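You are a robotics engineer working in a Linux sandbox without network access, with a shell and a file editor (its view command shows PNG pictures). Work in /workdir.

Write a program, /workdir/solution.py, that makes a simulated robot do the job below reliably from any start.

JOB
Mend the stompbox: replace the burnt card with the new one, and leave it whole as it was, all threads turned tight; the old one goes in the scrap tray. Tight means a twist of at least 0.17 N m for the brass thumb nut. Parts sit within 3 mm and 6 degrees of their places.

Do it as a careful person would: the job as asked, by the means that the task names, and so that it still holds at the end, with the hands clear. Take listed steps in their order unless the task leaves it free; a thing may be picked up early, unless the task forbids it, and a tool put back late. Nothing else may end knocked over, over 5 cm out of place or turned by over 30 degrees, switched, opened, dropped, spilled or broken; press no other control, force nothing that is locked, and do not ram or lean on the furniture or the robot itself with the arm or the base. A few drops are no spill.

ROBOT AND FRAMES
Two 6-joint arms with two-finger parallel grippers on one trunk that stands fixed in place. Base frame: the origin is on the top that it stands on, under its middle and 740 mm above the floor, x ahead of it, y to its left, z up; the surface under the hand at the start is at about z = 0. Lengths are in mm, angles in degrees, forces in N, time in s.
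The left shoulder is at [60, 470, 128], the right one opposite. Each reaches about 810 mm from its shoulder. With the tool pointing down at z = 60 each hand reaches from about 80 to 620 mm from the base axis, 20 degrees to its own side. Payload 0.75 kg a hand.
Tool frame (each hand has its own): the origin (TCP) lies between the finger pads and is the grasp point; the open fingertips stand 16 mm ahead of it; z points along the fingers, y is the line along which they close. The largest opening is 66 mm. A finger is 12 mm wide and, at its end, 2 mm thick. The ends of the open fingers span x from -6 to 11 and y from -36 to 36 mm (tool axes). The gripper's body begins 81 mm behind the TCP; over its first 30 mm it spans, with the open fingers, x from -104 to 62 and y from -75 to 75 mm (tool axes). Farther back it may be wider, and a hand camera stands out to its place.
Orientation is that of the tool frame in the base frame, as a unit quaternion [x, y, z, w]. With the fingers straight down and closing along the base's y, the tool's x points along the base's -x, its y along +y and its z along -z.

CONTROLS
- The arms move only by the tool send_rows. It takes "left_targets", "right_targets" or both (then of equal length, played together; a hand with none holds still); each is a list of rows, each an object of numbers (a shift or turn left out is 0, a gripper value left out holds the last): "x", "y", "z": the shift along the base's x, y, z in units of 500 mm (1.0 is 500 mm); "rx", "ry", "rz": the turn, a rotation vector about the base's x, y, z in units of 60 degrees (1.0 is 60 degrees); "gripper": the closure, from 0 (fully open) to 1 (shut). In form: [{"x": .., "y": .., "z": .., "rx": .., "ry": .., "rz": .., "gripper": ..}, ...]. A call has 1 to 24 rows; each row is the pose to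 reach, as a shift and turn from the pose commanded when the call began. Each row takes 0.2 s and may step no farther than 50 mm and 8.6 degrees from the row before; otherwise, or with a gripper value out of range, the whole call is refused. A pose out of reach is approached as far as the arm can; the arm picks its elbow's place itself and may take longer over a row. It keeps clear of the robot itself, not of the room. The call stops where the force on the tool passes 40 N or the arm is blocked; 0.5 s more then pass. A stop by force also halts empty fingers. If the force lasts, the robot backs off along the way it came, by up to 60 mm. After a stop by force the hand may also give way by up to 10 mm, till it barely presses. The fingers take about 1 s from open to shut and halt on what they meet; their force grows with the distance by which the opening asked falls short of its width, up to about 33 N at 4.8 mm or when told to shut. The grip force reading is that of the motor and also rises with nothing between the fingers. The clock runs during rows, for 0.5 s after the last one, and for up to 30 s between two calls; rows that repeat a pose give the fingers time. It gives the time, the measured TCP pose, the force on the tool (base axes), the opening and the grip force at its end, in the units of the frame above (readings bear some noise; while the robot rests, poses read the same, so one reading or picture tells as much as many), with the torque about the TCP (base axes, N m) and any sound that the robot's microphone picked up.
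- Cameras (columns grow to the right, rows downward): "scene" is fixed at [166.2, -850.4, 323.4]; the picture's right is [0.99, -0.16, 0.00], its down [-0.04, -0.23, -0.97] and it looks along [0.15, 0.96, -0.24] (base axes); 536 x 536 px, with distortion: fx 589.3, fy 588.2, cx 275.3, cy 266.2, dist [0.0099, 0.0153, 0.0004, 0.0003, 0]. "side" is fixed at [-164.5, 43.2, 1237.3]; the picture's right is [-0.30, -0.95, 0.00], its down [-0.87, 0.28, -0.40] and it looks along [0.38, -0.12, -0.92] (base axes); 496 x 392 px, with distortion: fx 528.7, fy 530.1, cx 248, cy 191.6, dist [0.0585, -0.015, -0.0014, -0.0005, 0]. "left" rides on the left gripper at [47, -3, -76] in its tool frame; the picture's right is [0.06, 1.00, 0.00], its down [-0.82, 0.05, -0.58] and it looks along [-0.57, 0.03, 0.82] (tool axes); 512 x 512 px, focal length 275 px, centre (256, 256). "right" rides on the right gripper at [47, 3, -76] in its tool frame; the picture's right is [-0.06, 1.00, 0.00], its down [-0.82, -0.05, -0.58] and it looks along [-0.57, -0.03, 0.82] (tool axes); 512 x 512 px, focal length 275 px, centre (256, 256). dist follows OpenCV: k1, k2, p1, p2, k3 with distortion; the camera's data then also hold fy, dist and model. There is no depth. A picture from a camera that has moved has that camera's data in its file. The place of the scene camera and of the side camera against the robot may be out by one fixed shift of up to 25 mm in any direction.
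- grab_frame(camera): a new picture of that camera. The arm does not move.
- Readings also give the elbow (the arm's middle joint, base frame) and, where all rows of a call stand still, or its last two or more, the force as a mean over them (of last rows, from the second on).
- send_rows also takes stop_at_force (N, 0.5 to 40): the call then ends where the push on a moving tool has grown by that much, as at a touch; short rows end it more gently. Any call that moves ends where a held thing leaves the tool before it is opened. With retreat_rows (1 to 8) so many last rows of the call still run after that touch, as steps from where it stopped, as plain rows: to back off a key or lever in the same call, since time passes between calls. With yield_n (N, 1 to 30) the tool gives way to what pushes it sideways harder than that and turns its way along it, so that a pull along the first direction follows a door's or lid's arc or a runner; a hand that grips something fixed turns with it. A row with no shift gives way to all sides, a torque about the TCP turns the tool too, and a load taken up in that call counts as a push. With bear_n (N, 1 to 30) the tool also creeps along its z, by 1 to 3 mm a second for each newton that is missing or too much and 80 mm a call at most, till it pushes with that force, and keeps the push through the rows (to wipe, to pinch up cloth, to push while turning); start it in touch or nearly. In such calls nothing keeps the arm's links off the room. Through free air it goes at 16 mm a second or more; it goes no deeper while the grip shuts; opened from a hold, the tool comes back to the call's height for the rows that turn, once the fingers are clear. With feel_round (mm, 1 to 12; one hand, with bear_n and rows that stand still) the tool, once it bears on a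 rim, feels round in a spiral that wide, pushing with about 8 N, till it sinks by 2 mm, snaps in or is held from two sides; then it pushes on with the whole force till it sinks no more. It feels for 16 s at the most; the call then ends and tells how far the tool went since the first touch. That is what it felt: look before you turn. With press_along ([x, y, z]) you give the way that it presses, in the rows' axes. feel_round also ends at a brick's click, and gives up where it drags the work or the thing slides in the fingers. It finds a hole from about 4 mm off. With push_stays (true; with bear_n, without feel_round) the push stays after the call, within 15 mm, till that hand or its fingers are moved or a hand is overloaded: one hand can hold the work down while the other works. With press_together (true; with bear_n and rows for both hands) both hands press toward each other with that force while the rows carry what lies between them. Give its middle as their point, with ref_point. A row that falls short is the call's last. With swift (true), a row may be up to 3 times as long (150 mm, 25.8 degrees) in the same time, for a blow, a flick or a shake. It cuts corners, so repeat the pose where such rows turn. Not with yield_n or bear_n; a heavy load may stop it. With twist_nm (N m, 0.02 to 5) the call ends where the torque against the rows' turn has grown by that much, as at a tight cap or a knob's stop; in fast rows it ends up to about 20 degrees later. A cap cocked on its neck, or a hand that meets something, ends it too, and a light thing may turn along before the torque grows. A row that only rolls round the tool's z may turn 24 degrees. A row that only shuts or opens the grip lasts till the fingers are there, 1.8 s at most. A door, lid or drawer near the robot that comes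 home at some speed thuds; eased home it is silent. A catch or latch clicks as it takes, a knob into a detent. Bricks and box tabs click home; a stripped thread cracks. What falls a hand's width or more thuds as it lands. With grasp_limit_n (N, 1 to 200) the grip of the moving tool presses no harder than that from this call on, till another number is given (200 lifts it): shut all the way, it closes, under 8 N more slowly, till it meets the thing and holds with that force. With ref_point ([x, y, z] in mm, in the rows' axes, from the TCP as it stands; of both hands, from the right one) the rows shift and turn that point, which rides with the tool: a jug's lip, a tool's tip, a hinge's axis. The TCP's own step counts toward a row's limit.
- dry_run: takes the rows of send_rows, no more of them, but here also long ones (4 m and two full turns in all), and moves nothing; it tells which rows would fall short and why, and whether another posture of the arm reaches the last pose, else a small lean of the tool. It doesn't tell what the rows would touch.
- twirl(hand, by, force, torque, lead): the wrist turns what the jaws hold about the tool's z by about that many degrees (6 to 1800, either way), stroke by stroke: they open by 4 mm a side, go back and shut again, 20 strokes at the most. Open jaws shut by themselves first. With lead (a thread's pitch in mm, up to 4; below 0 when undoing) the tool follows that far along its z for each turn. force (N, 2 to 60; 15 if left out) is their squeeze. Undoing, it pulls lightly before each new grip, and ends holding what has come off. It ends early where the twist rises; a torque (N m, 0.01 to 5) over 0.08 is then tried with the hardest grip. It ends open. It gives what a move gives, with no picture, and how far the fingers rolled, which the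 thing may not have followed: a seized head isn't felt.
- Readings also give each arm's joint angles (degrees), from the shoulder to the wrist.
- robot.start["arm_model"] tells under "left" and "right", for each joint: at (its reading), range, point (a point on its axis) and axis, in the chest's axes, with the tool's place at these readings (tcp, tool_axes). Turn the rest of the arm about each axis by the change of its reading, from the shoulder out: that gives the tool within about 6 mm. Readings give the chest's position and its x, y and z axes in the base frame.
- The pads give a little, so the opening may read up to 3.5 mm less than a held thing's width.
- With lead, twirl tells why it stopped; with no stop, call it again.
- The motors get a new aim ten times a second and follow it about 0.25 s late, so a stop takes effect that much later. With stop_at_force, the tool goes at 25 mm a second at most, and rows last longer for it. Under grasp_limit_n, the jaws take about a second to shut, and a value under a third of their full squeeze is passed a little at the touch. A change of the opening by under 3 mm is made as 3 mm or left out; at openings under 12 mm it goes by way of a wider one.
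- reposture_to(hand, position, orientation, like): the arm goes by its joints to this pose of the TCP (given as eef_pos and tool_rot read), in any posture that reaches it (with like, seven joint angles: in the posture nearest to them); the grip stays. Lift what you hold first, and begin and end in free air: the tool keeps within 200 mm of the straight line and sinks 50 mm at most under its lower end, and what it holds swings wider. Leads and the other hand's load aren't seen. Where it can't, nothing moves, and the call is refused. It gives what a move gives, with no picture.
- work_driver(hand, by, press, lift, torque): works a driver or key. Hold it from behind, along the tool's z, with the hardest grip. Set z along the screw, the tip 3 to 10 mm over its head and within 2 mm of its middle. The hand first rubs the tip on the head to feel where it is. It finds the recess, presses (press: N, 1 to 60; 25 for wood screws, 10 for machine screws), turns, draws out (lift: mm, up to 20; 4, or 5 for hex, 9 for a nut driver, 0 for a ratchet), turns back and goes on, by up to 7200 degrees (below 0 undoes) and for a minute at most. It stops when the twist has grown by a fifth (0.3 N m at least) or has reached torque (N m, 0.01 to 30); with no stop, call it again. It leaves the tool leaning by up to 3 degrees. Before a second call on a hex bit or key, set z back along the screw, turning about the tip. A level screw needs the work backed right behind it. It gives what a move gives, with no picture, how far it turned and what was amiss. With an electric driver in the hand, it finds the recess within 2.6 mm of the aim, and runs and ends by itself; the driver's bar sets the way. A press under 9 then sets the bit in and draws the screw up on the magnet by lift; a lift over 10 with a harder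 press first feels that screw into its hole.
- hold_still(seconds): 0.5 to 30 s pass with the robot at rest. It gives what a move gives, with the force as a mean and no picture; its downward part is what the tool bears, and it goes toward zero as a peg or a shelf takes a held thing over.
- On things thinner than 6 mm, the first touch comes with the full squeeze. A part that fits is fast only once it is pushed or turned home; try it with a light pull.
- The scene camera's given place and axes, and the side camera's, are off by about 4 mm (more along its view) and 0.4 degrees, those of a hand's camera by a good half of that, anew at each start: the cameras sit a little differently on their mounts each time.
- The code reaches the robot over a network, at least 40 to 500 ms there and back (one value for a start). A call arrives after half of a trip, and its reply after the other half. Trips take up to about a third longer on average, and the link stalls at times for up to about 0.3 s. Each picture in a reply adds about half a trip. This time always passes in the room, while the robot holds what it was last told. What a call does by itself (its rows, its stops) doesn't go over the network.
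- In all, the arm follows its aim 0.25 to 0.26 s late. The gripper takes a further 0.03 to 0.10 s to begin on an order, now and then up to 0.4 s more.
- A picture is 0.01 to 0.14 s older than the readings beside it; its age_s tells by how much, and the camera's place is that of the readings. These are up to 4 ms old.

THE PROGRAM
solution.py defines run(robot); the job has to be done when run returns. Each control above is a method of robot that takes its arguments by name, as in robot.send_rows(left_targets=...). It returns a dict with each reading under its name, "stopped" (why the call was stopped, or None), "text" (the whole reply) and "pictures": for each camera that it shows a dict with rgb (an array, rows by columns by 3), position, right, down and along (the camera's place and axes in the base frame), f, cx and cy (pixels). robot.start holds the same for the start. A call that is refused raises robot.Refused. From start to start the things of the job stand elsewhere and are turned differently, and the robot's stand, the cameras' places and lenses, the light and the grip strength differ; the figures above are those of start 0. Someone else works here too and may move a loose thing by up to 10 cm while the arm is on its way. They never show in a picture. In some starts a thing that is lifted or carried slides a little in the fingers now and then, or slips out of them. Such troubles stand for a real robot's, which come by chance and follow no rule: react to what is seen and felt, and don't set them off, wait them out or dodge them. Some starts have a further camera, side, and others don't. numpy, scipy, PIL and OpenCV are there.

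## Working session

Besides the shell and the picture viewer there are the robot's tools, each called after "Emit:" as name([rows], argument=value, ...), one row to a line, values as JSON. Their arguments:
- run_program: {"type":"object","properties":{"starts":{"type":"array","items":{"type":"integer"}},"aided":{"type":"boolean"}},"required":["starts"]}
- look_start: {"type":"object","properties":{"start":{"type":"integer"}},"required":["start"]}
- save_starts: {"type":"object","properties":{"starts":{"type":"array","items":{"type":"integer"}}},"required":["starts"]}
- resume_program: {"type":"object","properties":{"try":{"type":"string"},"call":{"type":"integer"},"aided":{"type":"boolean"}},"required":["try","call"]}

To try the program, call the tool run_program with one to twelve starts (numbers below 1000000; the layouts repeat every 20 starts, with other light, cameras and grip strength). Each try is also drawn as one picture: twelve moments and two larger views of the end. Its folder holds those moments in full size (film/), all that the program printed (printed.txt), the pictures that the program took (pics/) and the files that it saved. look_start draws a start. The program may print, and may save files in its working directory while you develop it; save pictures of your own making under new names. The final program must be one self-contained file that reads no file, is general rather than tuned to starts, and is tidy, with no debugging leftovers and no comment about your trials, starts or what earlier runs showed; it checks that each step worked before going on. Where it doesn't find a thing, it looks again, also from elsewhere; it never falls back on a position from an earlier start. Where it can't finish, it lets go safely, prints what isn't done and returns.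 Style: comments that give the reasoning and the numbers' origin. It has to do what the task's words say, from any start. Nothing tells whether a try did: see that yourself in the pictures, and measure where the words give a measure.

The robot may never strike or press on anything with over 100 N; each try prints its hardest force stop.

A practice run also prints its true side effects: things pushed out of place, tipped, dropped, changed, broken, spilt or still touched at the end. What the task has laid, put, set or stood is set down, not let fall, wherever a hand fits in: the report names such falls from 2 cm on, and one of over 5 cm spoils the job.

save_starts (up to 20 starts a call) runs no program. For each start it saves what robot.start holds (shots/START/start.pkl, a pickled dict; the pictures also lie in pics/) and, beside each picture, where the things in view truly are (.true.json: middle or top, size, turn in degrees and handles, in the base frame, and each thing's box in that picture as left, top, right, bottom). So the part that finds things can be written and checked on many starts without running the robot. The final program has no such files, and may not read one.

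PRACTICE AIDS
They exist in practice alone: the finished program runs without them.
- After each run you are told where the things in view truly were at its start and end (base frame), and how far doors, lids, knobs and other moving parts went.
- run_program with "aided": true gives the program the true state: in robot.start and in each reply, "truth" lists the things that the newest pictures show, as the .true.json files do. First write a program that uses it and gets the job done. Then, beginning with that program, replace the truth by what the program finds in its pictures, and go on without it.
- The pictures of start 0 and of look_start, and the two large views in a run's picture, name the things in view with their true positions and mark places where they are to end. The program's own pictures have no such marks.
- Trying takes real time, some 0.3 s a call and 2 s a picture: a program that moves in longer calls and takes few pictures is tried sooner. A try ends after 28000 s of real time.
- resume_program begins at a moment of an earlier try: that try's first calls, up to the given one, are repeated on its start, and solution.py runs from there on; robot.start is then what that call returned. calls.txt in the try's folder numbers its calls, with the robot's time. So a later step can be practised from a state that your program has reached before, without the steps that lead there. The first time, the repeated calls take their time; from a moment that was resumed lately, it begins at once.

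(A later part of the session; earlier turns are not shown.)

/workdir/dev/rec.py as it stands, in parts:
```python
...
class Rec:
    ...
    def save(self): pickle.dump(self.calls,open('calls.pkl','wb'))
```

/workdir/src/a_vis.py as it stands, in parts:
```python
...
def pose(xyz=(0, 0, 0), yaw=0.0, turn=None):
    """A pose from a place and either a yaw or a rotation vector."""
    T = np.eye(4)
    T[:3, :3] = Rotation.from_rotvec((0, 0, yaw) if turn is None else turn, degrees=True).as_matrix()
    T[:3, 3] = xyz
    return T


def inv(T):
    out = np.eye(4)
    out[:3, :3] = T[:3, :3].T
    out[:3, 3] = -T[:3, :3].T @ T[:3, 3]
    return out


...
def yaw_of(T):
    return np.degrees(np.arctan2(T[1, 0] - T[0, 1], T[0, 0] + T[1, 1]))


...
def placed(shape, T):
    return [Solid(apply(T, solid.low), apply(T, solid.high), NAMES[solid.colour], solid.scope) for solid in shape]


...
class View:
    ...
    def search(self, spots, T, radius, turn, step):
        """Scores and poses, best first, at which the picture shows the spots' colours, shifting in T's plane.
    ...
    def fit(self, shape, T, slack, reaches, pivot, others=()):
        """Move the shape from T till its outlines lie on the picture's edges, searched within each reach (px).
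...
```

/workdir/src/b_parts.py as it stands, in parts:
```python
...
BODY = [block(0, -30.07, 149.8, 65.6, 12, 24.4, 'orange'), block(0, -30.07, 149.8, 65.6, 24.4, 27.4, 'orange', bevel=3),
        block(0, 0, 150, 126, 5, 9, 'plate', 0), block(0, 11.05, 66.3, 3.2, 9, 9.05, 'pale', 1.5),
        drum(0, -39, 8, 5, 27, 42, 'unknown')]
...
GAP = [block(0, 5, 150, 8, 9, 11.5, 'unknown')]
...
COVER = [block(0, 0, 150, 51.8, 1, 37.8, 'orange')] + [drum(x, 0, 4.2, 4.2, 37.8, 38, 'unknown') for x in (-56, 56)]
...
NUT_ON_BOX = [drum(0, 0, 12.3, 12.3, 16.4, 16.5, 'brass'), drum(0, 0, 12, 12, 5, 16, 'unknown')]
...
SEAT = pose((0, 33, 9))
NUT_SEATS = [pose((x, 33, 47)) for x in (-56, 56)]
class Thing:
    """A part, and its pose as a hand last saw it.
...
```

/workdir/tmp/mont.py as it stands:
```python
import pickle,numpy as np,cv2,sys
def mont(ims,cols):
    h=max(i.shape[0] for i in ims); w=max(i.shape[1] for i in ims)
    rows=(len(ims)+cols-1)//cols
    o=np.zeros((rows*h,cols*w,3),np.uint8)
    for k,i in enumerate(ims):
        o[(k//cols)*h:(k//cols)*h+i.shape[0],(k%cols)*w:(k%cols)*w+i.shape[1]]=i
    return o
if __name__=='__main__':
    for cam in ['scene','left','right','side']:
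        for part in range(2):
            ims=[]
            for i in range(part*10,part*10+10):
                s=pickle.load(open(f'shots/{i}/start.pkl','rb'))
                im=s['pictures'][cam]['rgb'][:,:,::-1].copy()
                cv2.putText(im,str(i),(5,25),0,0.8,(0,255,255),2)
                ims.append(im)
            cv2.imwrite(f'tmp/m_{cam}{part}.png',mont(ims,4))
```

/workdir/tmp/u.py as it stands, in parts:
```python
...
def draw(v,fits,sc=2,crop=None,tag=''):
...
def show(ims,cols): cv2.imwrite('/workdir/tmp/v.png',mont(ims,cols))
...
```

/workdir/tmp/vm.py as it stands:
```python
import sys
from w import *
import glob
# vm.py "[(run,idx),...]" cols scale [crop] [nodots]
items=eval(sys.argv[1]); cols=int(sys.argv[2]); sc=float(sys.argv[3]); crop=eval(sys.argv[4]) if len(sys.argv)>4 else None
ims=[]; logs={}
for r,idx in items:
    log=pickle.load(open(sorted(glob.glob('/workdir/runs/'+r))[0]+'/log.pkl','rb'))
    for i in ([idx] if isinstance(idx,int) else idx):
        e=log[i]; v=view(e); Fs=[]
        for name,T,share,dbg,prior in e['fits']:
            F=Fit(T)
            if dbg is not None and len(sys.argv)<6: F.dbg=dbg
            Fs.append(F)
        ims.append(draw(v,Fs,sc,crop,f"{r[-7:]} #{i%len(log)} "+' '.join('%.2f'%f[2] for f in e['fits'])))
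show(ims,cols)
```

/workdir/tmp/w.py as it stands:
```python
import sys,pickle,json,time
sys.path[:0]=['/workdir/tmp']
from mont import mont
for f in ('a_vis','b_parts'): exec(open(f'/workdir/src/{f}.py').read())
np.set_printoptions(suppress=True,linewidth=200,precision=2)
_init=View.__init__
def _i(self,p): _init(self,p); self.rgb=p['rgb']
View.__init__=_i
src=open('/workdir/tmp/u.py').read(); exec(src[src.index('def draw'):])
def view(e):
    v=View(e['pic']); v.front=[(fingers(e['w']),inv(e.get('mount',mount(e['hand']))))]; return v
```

View /workdir/tmp/v.png

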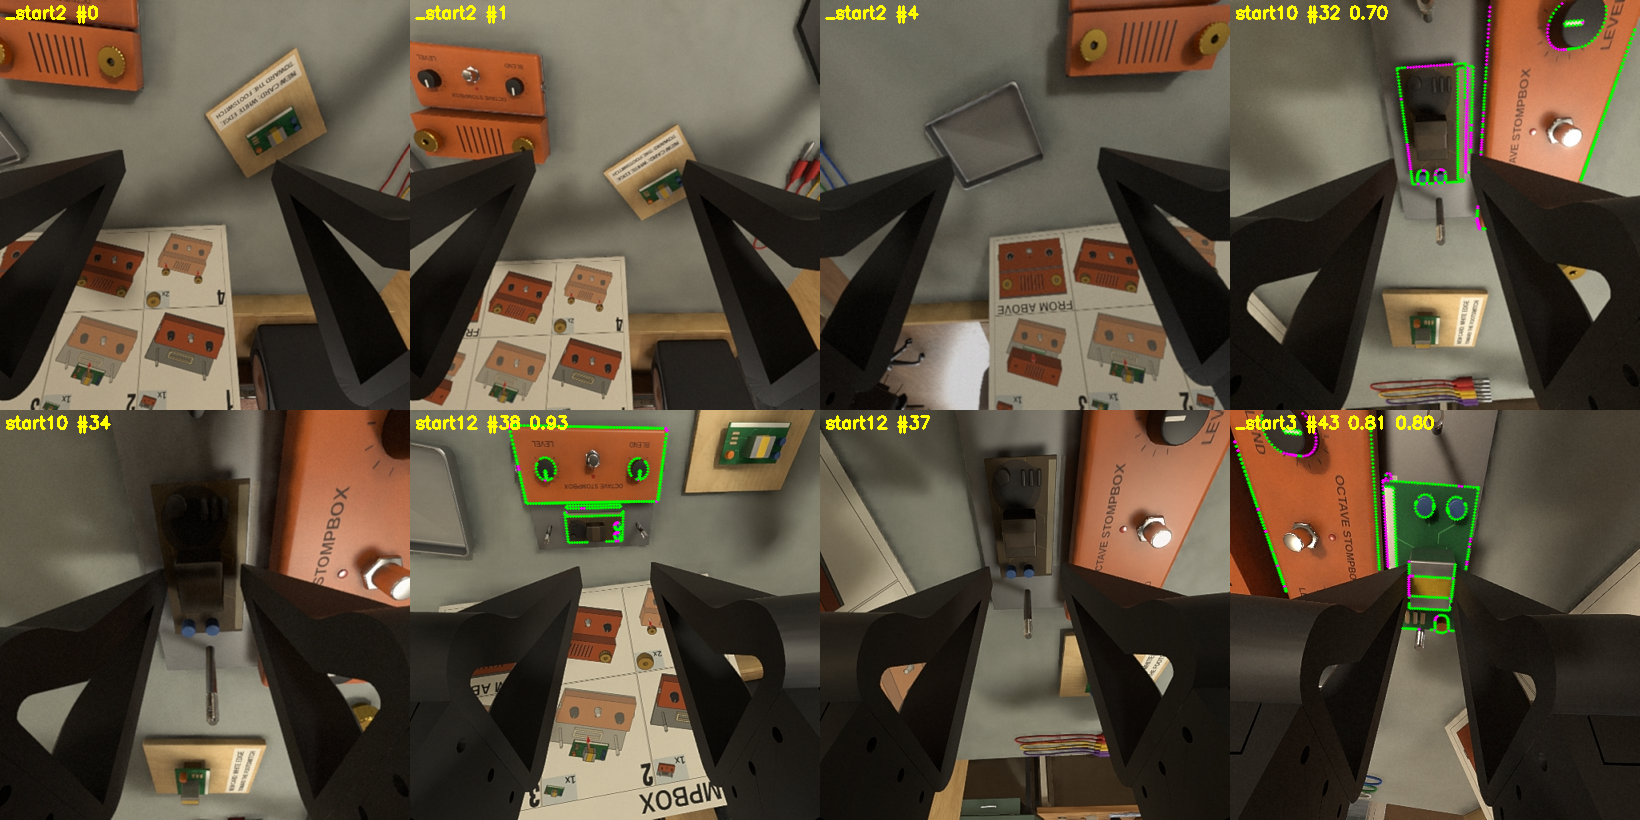

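```bash
cd /workdir/tmp; python vm.py "[('030_start10',32),('030_start3',43),('030_start5',38),('030_start7',[25,26]),('030_start0',[25])]" 3 2.0 "(130,0,400,230)"
```

```text
(no output)
```

View /workdir/tmp/v.png

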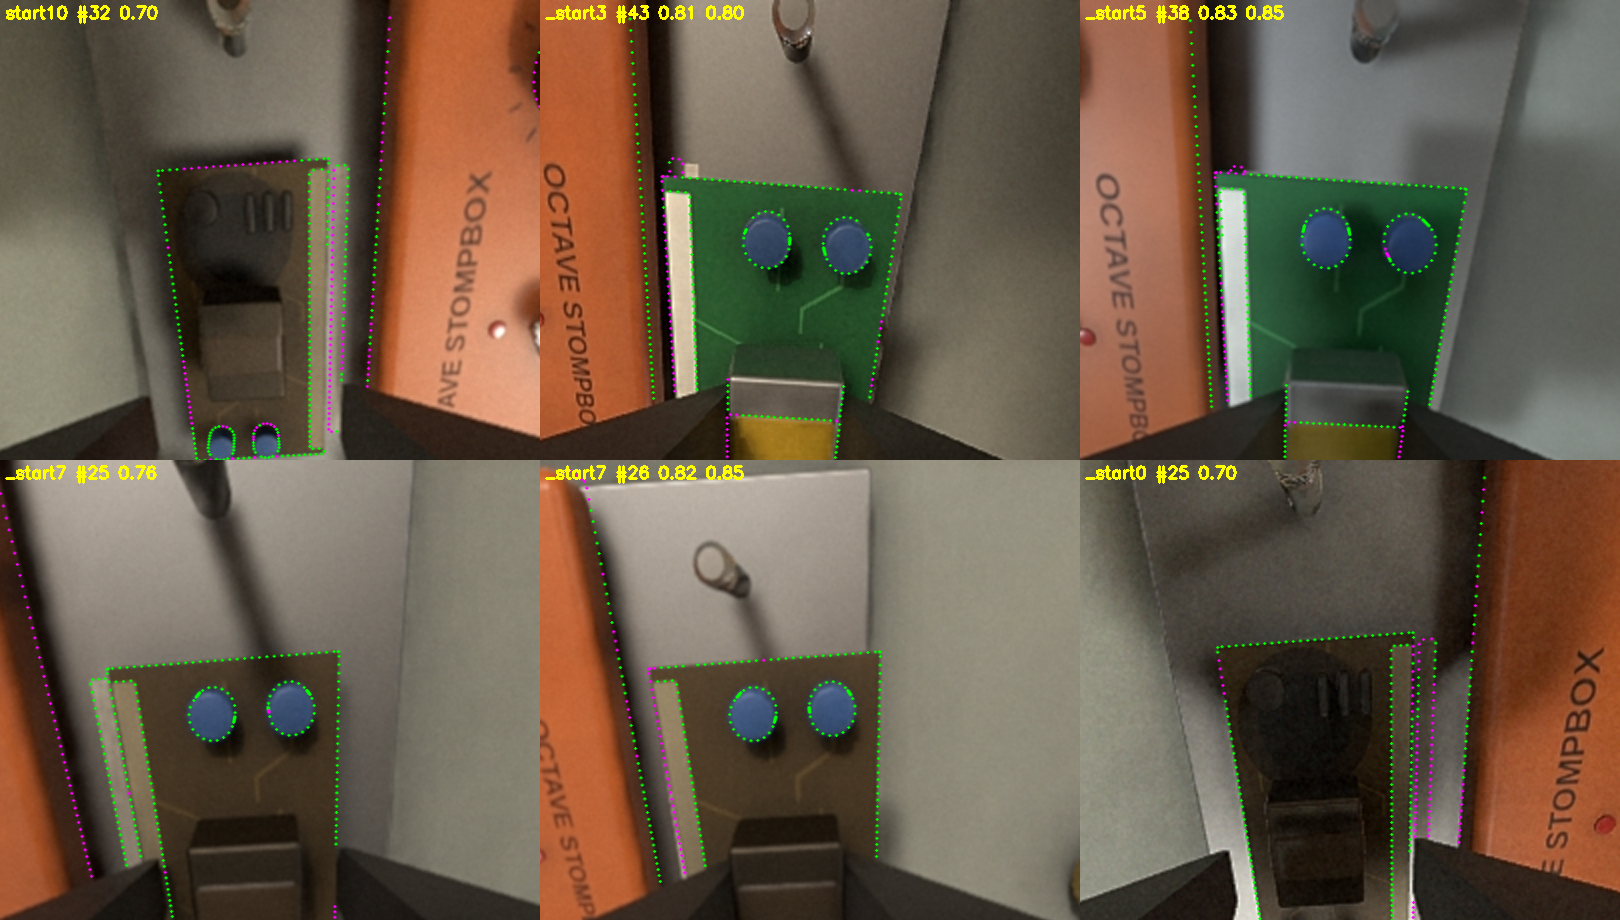

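```bash
cd /workdir; for s in 0 7; do echo "--- $s"; sed -n '/cover on/,$p' runs/030_start$s/log.txt | grep "peck\|held\|saw stomp\|=====\|tight \[" | awk '/peck/{n++; if(n>3 && n%4) next} !/peck/{n=0} {print}' | sed 's/ moved \[[^]]*\]//; s/ sd .*//' | cut -c1-140 | head -44; done
```

```text
--- 0
303 ===== cover on t=512
315   #59 held thumb nut 0.59 72 at [-0.1  -0.06 21.78]
315   #59 r saw stompbox 0.86 450 at [236.57 -62.19   2.52] -40.7 lean [1.68 1.  ] spare 73
318   #60 held thumb nut 0.57 67 at [-0.09 -0.08 21.83]
318   #60 r saw stompbox 0.88 431 at [236.23 -62.3    2.61] -40.7 lean [1.68 0.96] spare 82
321    peck [0. 0.] [-0.99  0.29 11.87  0.33  0.25 -0.02]
324    peck [0.2 0. ] [-0.8  -1.2   7.17 -0.18  0.23 -0.01]
324 ===== nut on stud t=543
389 tight [0.12 0.06 0.07 0.09 0.1  0.09 0.1  0.1  0.12] 25 [0.07 0.06 0.07 0.12 0.13 0.17 0.2  0.22 0.26 0.3 ]
391 ===== nut tight t=669
409   #65 held thumb nut 0.49 58 at [-0.4   0.48 20.14]
409   #65 r saw stompbox 0.86 458 at [235.19 -65.08   1.38] -38.8 lean [1.91 0.95] spare 105
411   #66 held thumb nut 0.46 53 at [-0.37  0.43 20.13]
411   #66 r saw stompbox 0.87 442 at [235.17 -65.31   1.44] -38.6 lean [1.8  0.94] spare 112
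416    peck [0. 0.] [-1.49  2.21 13.04  0.94  0.28  0.1 ]
421    peck [0. 0.] [-0.43 -1.41  8.93  0.07  0.06  0.11]
427    peck [0. 0.] [-0.39 -1.33  9.04  0.12  0.16  0.  ]
433    peck [0. 0.] [-0.42 -0.96  9.23 -0.08  0.01  0.11]
457    peck [0.6 0. ] [ 3.19  2.76 13.24  0.76  0.13  0.1 ]
481    peck [ 1.  -0.2] [ 0.19 -0.63  9.04  0.49  0.12  0.1 ]
484   #67 held thumb nut 0.49 60 at [-0.41  0.38 20.2 ]
484   #67 r saw stompbox 0.83 477 at [237.14 -65.17   1.58] -38.0 lean [1.97 0.9 ] spare 106
486   #68 held thumb nut 0.51 60 at [-0.47  0.38 20.27]
486   #68 r saw stompbox 0.86 453 at [237.14 -65.34   1.5 ] -37.9 lean [1.8 0.9] spare 110
490   #69 held thumb nut 0.47 55 at [-0.68  0.37 20.55]
490   #69 r saw stompbox 0.86 454 at [237.22 -65.39   1.49] -37.9 lean [1.78 0.87] spare 109
495    peck [0. 0.] [-0.76  0.01 11.57  0.06 -0.09 -0.13]
499    peck [0.4 0. ] [-0.32  0.73 12.27  0.27  0.07  0.12]
502    peck [ 0.4 -0.2] [-0.27  1.55 12.28  0.58  0.18  0.12]
505    peck [ 0.4 -0.2] [ 0.81  0.88 12.18  0.68  0.13 -0.04]
521    peck [ 0.2 -0.4] [-0.24 -1.28  8.47  0.22 -0.03  0.23]
536    peck [ 0.  -0.2] [ 0.02 -0.96  8.57  0.42  0.12 -0.03]
539   #70 held thumb nut 0.52 64 at [-0.61  0.31 20.58]
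539   #70 r saw stompbox 0.86 467 at [237.69 -65.32   1.54] -37.9 lean [1.88 0.96] spare 103
542   #71 held thumb nut 0.53 62 at [-0.59  0.31 20.57]
542   #71 r saw stompbox 0.87 443 at [238.02 -65.47   1.53] -37.8 lean [1.77 0.87] spare 110
544    peck [0. 0.] [-0.91  0.7  12.51  0.5   0.05  0.02]
548    peck [0.2 0. ] [-0.57  0.88 12.62  0.56  0.16  0.12]
553    peck [ 0.2 -0.2] [-0.17  1.08 12.52  0.66  0.11  0.02]
557    peck [ 0.2 -0.2] [-0.37 -0.99 11.71  0.4   0.36  0.12]
576    peck [-0.4 -0.2] [ 0.64  0.4  12.52  0.61  0.01  0.02]
592    peck [ 0.2 -0.4] [ 0.08 -1.56 11.81  0.3  -0.1   0.13]
595   #72 held thumb nut 0.53 65 at [-0.49  0.26 20.5 ]
595   #72 r saw stompbox 0.86 470 at [238.02 -65.96   1.54] -38.3 lean [1.91 0.89] spare 105
--- 7
302 ===== cover on t=596
318   #48 held thumb nut 0.49 60 at [ 0.47 -0.13 23.5 ]
318   #48 l saw stompbox 0.63 297 at [170.81  46.25   2.12] -64.5 lean [-1.    2.06] spare 187
322   #49 held thumb nut 0.54 63 at [ 0.41  0.16 23.46]
322   #49 l saw stompbox 0.87 417 at [168.02  44.95   1.74] -64.4 lean [-0.71  2.16] spare 190
324   #50 held thumb nut 0.52 61 at [ 0.36  0.14 23.55]
324   #50 l saw stompbox 0.85 418 at [168.2   44.82   1.7 ] -64.4 lean [-0.6  2.2] spare 190
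326    peck [0. 0.] [ 1.49 -0.31 10.35 -0.13 -0.18 -0.06]
329    peck [0. 0.] [ 1.3  -0.6  10.45 -0.26 -0.27 -0.06]
332    peck [0. 0.] [-0.7   0.11 10.25  0.01 -0.1  -0.06]
335    peck [0.2 0. ] [ 0.64 -0.56 10.35 -0.15 -0.29 -0.06]
351    peck [-0.2 -0.8] [-0.29 -0.3  10.35 -0.01 -0.21  0.05]
364    peck [-0.4  1.2] [-1.03  0.57 10.15 -0.15 -0.3  -0.06]
367   #51 held thumb nut 0.50 61 at [ 0.25 -0.09 23.73]
367   #51 l saw stompbox 0.87 445 at [167.61  44.14   2.34] -64.2 lean [-1.63  1.72] spare 184
370   #52 held thumb nut 0.52 62 at [-0.03  0.05 24.03]
370   #52 l saw stompbox 0.86 418 at [167.69  44.33   2.17] -64.5 lean [-0.84  2.1 ] spare 187
372    peck [0. 0.] [ 0.3  -0.56  9.3   0.   -0.33 -0.13]
376    peck [-0.2  0.4] [ 1.1  -0.15  9.4  -0.03 -0.44 -0.13]
380    peck [-0.2  0.4] [ 0.19 -0.24  9.5  -0.08 -0.19 -0.02]
384    peck [-0.4  0.4] [-0.36  0.81  9.4  -0.12 -0.31 -0.13]
400 ===== nut on stud t=762
469 tight [0.05 0.06 0.07 0.08 0.04 0.05 0.06 0.07 0.04] 29 [0.11 0.03 0.13 0.11 0.09 0.16 0.24 0.19 0.29 0.32]
471 ===== nut tight t=902
489   #57 held thumb nut 0.43 55 at [-0.1  -0.05 20.49]
489   #57 l saw stompbox 0.80 458 at [173.12  48.43  -0.51] -62.9 lean [-1.82  1.63] spare 85
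491   #58 held thumb nut 0.41 52 at [-0.01 -0.14 20.41]
491   #58 l saw stompbox 0.82 439 at [173.07  48.87  -0.37] -62.8 lean [-1.86  1.5 ] spare 92
496    peck [0. 0.] [ 1.71  0.43 14.25 -0.19 -0.87  0.  ]
502    peck [0. 0.] [ 0.73  0.36 14.35 -0.17 -0.76  0.  ]
508    peck [-0.2 -0.2] [ 0.05 -0.3  14.35 -0.16 -0.75  0.11]
514    peck [-0.6  0.2] [ 0.05 -0.36 14.35 -0.08 -0.89  0.  ]
538    peck [0. 1.] [-0.42  1.05 13.25 -0.14 -0.65 -0.  ]
562    peck [ 0.4 -1. ] [-0.    0.24 13.15  0.11 -0.58  0.22]
565   #59 held thumb nut 0.40 50 at [-0.76 -0.16 20.53]
565   #59 l saw stompbox 0.79 467 at [173.2   48.59  -0.79] -62.8 lean [-1.69  1.43] spare 87
570   #60 held thumb nut 0.43 53 at [-0.58 -0.11 20.25]
570   #60 l saw stompbox 0.81 441 at [172.8   48.75  -0.89] -62.9 lean [-1.67  1.47] spare 92
575   #61 held thumb nut 0.42 52 at [-0.55 -0.06 20.23]
575   #61 l saw stompbox 0.80 442 at [173.    48.7   -0.72] -62.8 lean [-1.68  1.41] spare 92
580   #62 held thumb nut 0.42 53 at [-0.54 -0.03 20.21]
580   #62 l saw stompbox 0.80 448 at [172.87  48.9   -0.69] -62.9 lean [-1.73  1.39] spare 93
584   #63 held thumb nut 0.42 52 at [-0.67 -0.09 20.38]
584   #63 l saw stompbox 0.82 452 at [173.23  48.9   -0.74] -62.8 lean [-1.67  1.41] spare 91
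```

```bash
cd /workdir/tmp; cat > t30.py <<'E'
from w import *
log=pickle.load(open('/workdir/runs/030_start2/log.pkl','rb'))
shape=BODY+GAP+placed(COVER,SEAT)+sum([placed(NUT_ON_BOX,T) for T in NUT_SEATS],[])
box=Thing('stompbox',shape,dict(orange=70, brass=12, black=12, cream=8, burnt=12, table=45))
for e in log[:8]:
    v=view(e); cam=e['tool']@e['mount']
    T=inv(cam)@pose((280,120*np.sign(cam[1,3]),0))
    print(e['hand'],e['tool'][:3,3],[(round(s,2),np.round((cam@P)[:2,3]),round(yaw_of(cam@P))) for s,P in v.search(box.spots,T,230,180,10)])
    P=inv(cam)@pose((190,-7,0),-94)
    for s,Q in v.search(box.spots,P,26,12,3.3)[:1]:
        F=box.fit(v,Q,(12,8,5,3,2)); print('   near truth %.2f'%s,(cam@Q)[:3,3],'fit',F.share,F.count,F.spread,(cam@F.T)[:3,3],yaw_of(cam@F.T))
E
python t30.py
```

```text
left [260.92 130.41 250.45] [(np.float64(0.22), array([210., -20.]), 36), (np.float64(0.06), array([510., -40.]), 43), (np.float64(0.05), array([410., 330.]), 79)]
   near truth 0.22 [202.85 -18.22   0.  ] fit 0.32710280373831774 70 [1.9  0.47 4.25 1.65 1.31 0.36] [197.42 -19.07   1.76] -91.43824579802195
left [170.92 149.73 251.26] [(np.float64(0.18), array([200., -10.]), -86), (np.float64(0.12), array([ 250., -100.]), -151), (np.float64(0.05), array([110., -80.]), 58)]
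   near truth 0.23 [196.49 -14.47   0.  ] fit 0.48299319727891155 142 [0.66 0.36 1.25 0.76 0.58 0.21] [196.28 -15.03   2.88] -91.392351551248
left [349.49 132.56 249.94] [(np.float64(0.1), array([510., -30.]), 58), (np.float64(0.05), array([500., 340.]), 86)]
   near truth 0.03 [208.67  17.76   0.  ] fit 0.0 0 [8. 8. 8. 4. 4. 6.] [208.67  17.76   0.  ] -84.4
left [259.01 258.37 250.48] [(np.float64(0.13), array([200.,  60.]), 0), (np.float64(0.07), array([510.,  80.]), 72), (np.float64(0.04), array([410.,  40.]), 108)]
   near truth 0.07 [210.12  -8.81   0.  ] fit 1.0 30 [4.46 1.91 6.64 2.86 3.75 1.99] [206.65 -15.73   3.63] -90.3015410785704
right [ 261.8  -130.38  248.82] [(np.float64(0.26), array([190.,  -0.]), 86), (np.float64(0.04), array([ 510., -150.]), 94), (np.float64(0.05), array([ 420., -340.]), -173)]
   near truth 0.26 [183.79  -6.97   0.  ] fit 0.423963133640553 92 [0.95 0.29 2.52 1.03 0.84 0.23] [183.74  -4.79   1.94] -90.82434422702386
right [ 170.14 -150.45  249.46] [(np.float64(0.25), array([190.,  -0.]), -86), (np.float64(0.07), array([290.,  30.]), -101), (np.float64(0.07), array([100.,  70.]), 36)]
   near truth 0.26 [184.25  -0.38   0.  ] fit 0.5891089108910891 238 [0.49 0.28 0.8  0.67 0.46 0.14] [181.63   2.36   3.12] -90.90211739904355
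right [ 349.76 -131.85  249.13] [(np.float64(0.08), array([510.,  20.]), -7), (np.float64(0.05), array([ 510., -350.]), -173), (np.float64(0.01), array([ 510., -160.]), 94)]
   near truth 0.03 [214.57   7.42   0.  ] fit 0.0 0 [8. 8. 8. 4. 4. 6.] [214.57   7.42   0.  ] -86.80000000000001
right [ 260.5  -259.95  251.21] [(np.float64(0.1), array([190., -30.]), -43), (np.float64(0.08), array([ 500., -130.]), 7), (np.float64(0.05), array([410., -60.]), 86)]
   near truth 0.09 [212.49 -22.21   0.  ] fit 0.2037037037037037 11 [3.96 7.98 7.01 3.78 3.99 2.82] [210.91 -11.66   6.13] -86.94869465046867
```

```bash
cd /workdir/tmp; python vm.py "[('030_start0',[59,65,63]),('030_start7',[48,57,55]),('030_start5',[6,12])]" 4 3.6 "(200,160,310,270)"; cp v.png v1.png; cat > t32.py <<'E'
from w import *
log=pickle.load(open('/workdir/runs/030_start2/log.pkl','rb'))
shape=BODY+GAP+placed(COVER,SEAT)+sum([placed(NUT_ON_BOX,T) for T in NUT_SEATS],[])
box=Thing('stompbox',shape,dict(orange=70, brass=12, black=12, cream=8, burnt=12, table=45))
ims=[]
for i,crop in ((1,(0,20,250,240)),(5,(262,20,512,240))):
    e=log[i];v=view(e); cam=e['tool']@e['mount']
    P=inv(cam)@pose((190,-7,0),-94)
    for s,Q in v.search(box.spots,P,26,12,3.3)[:1]:
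        F=box.fit(v,Q,(12,8,5,3,2)); ims.append(draw(v,[F],3,crop,'%.2f'%F.share))
show(ims,2)
E
python t32.py; python -c "
from PIL import Image
a,b=Image.open('v1.png'),Image.open('v.png'); c=Image.new('RGB',(max(a.width,b.width),a.height+b.height)); c.paste(a,(0,0)); c.paste(b,(0,a.height)); c.save('v.png')"
```

```text
(no output)
```

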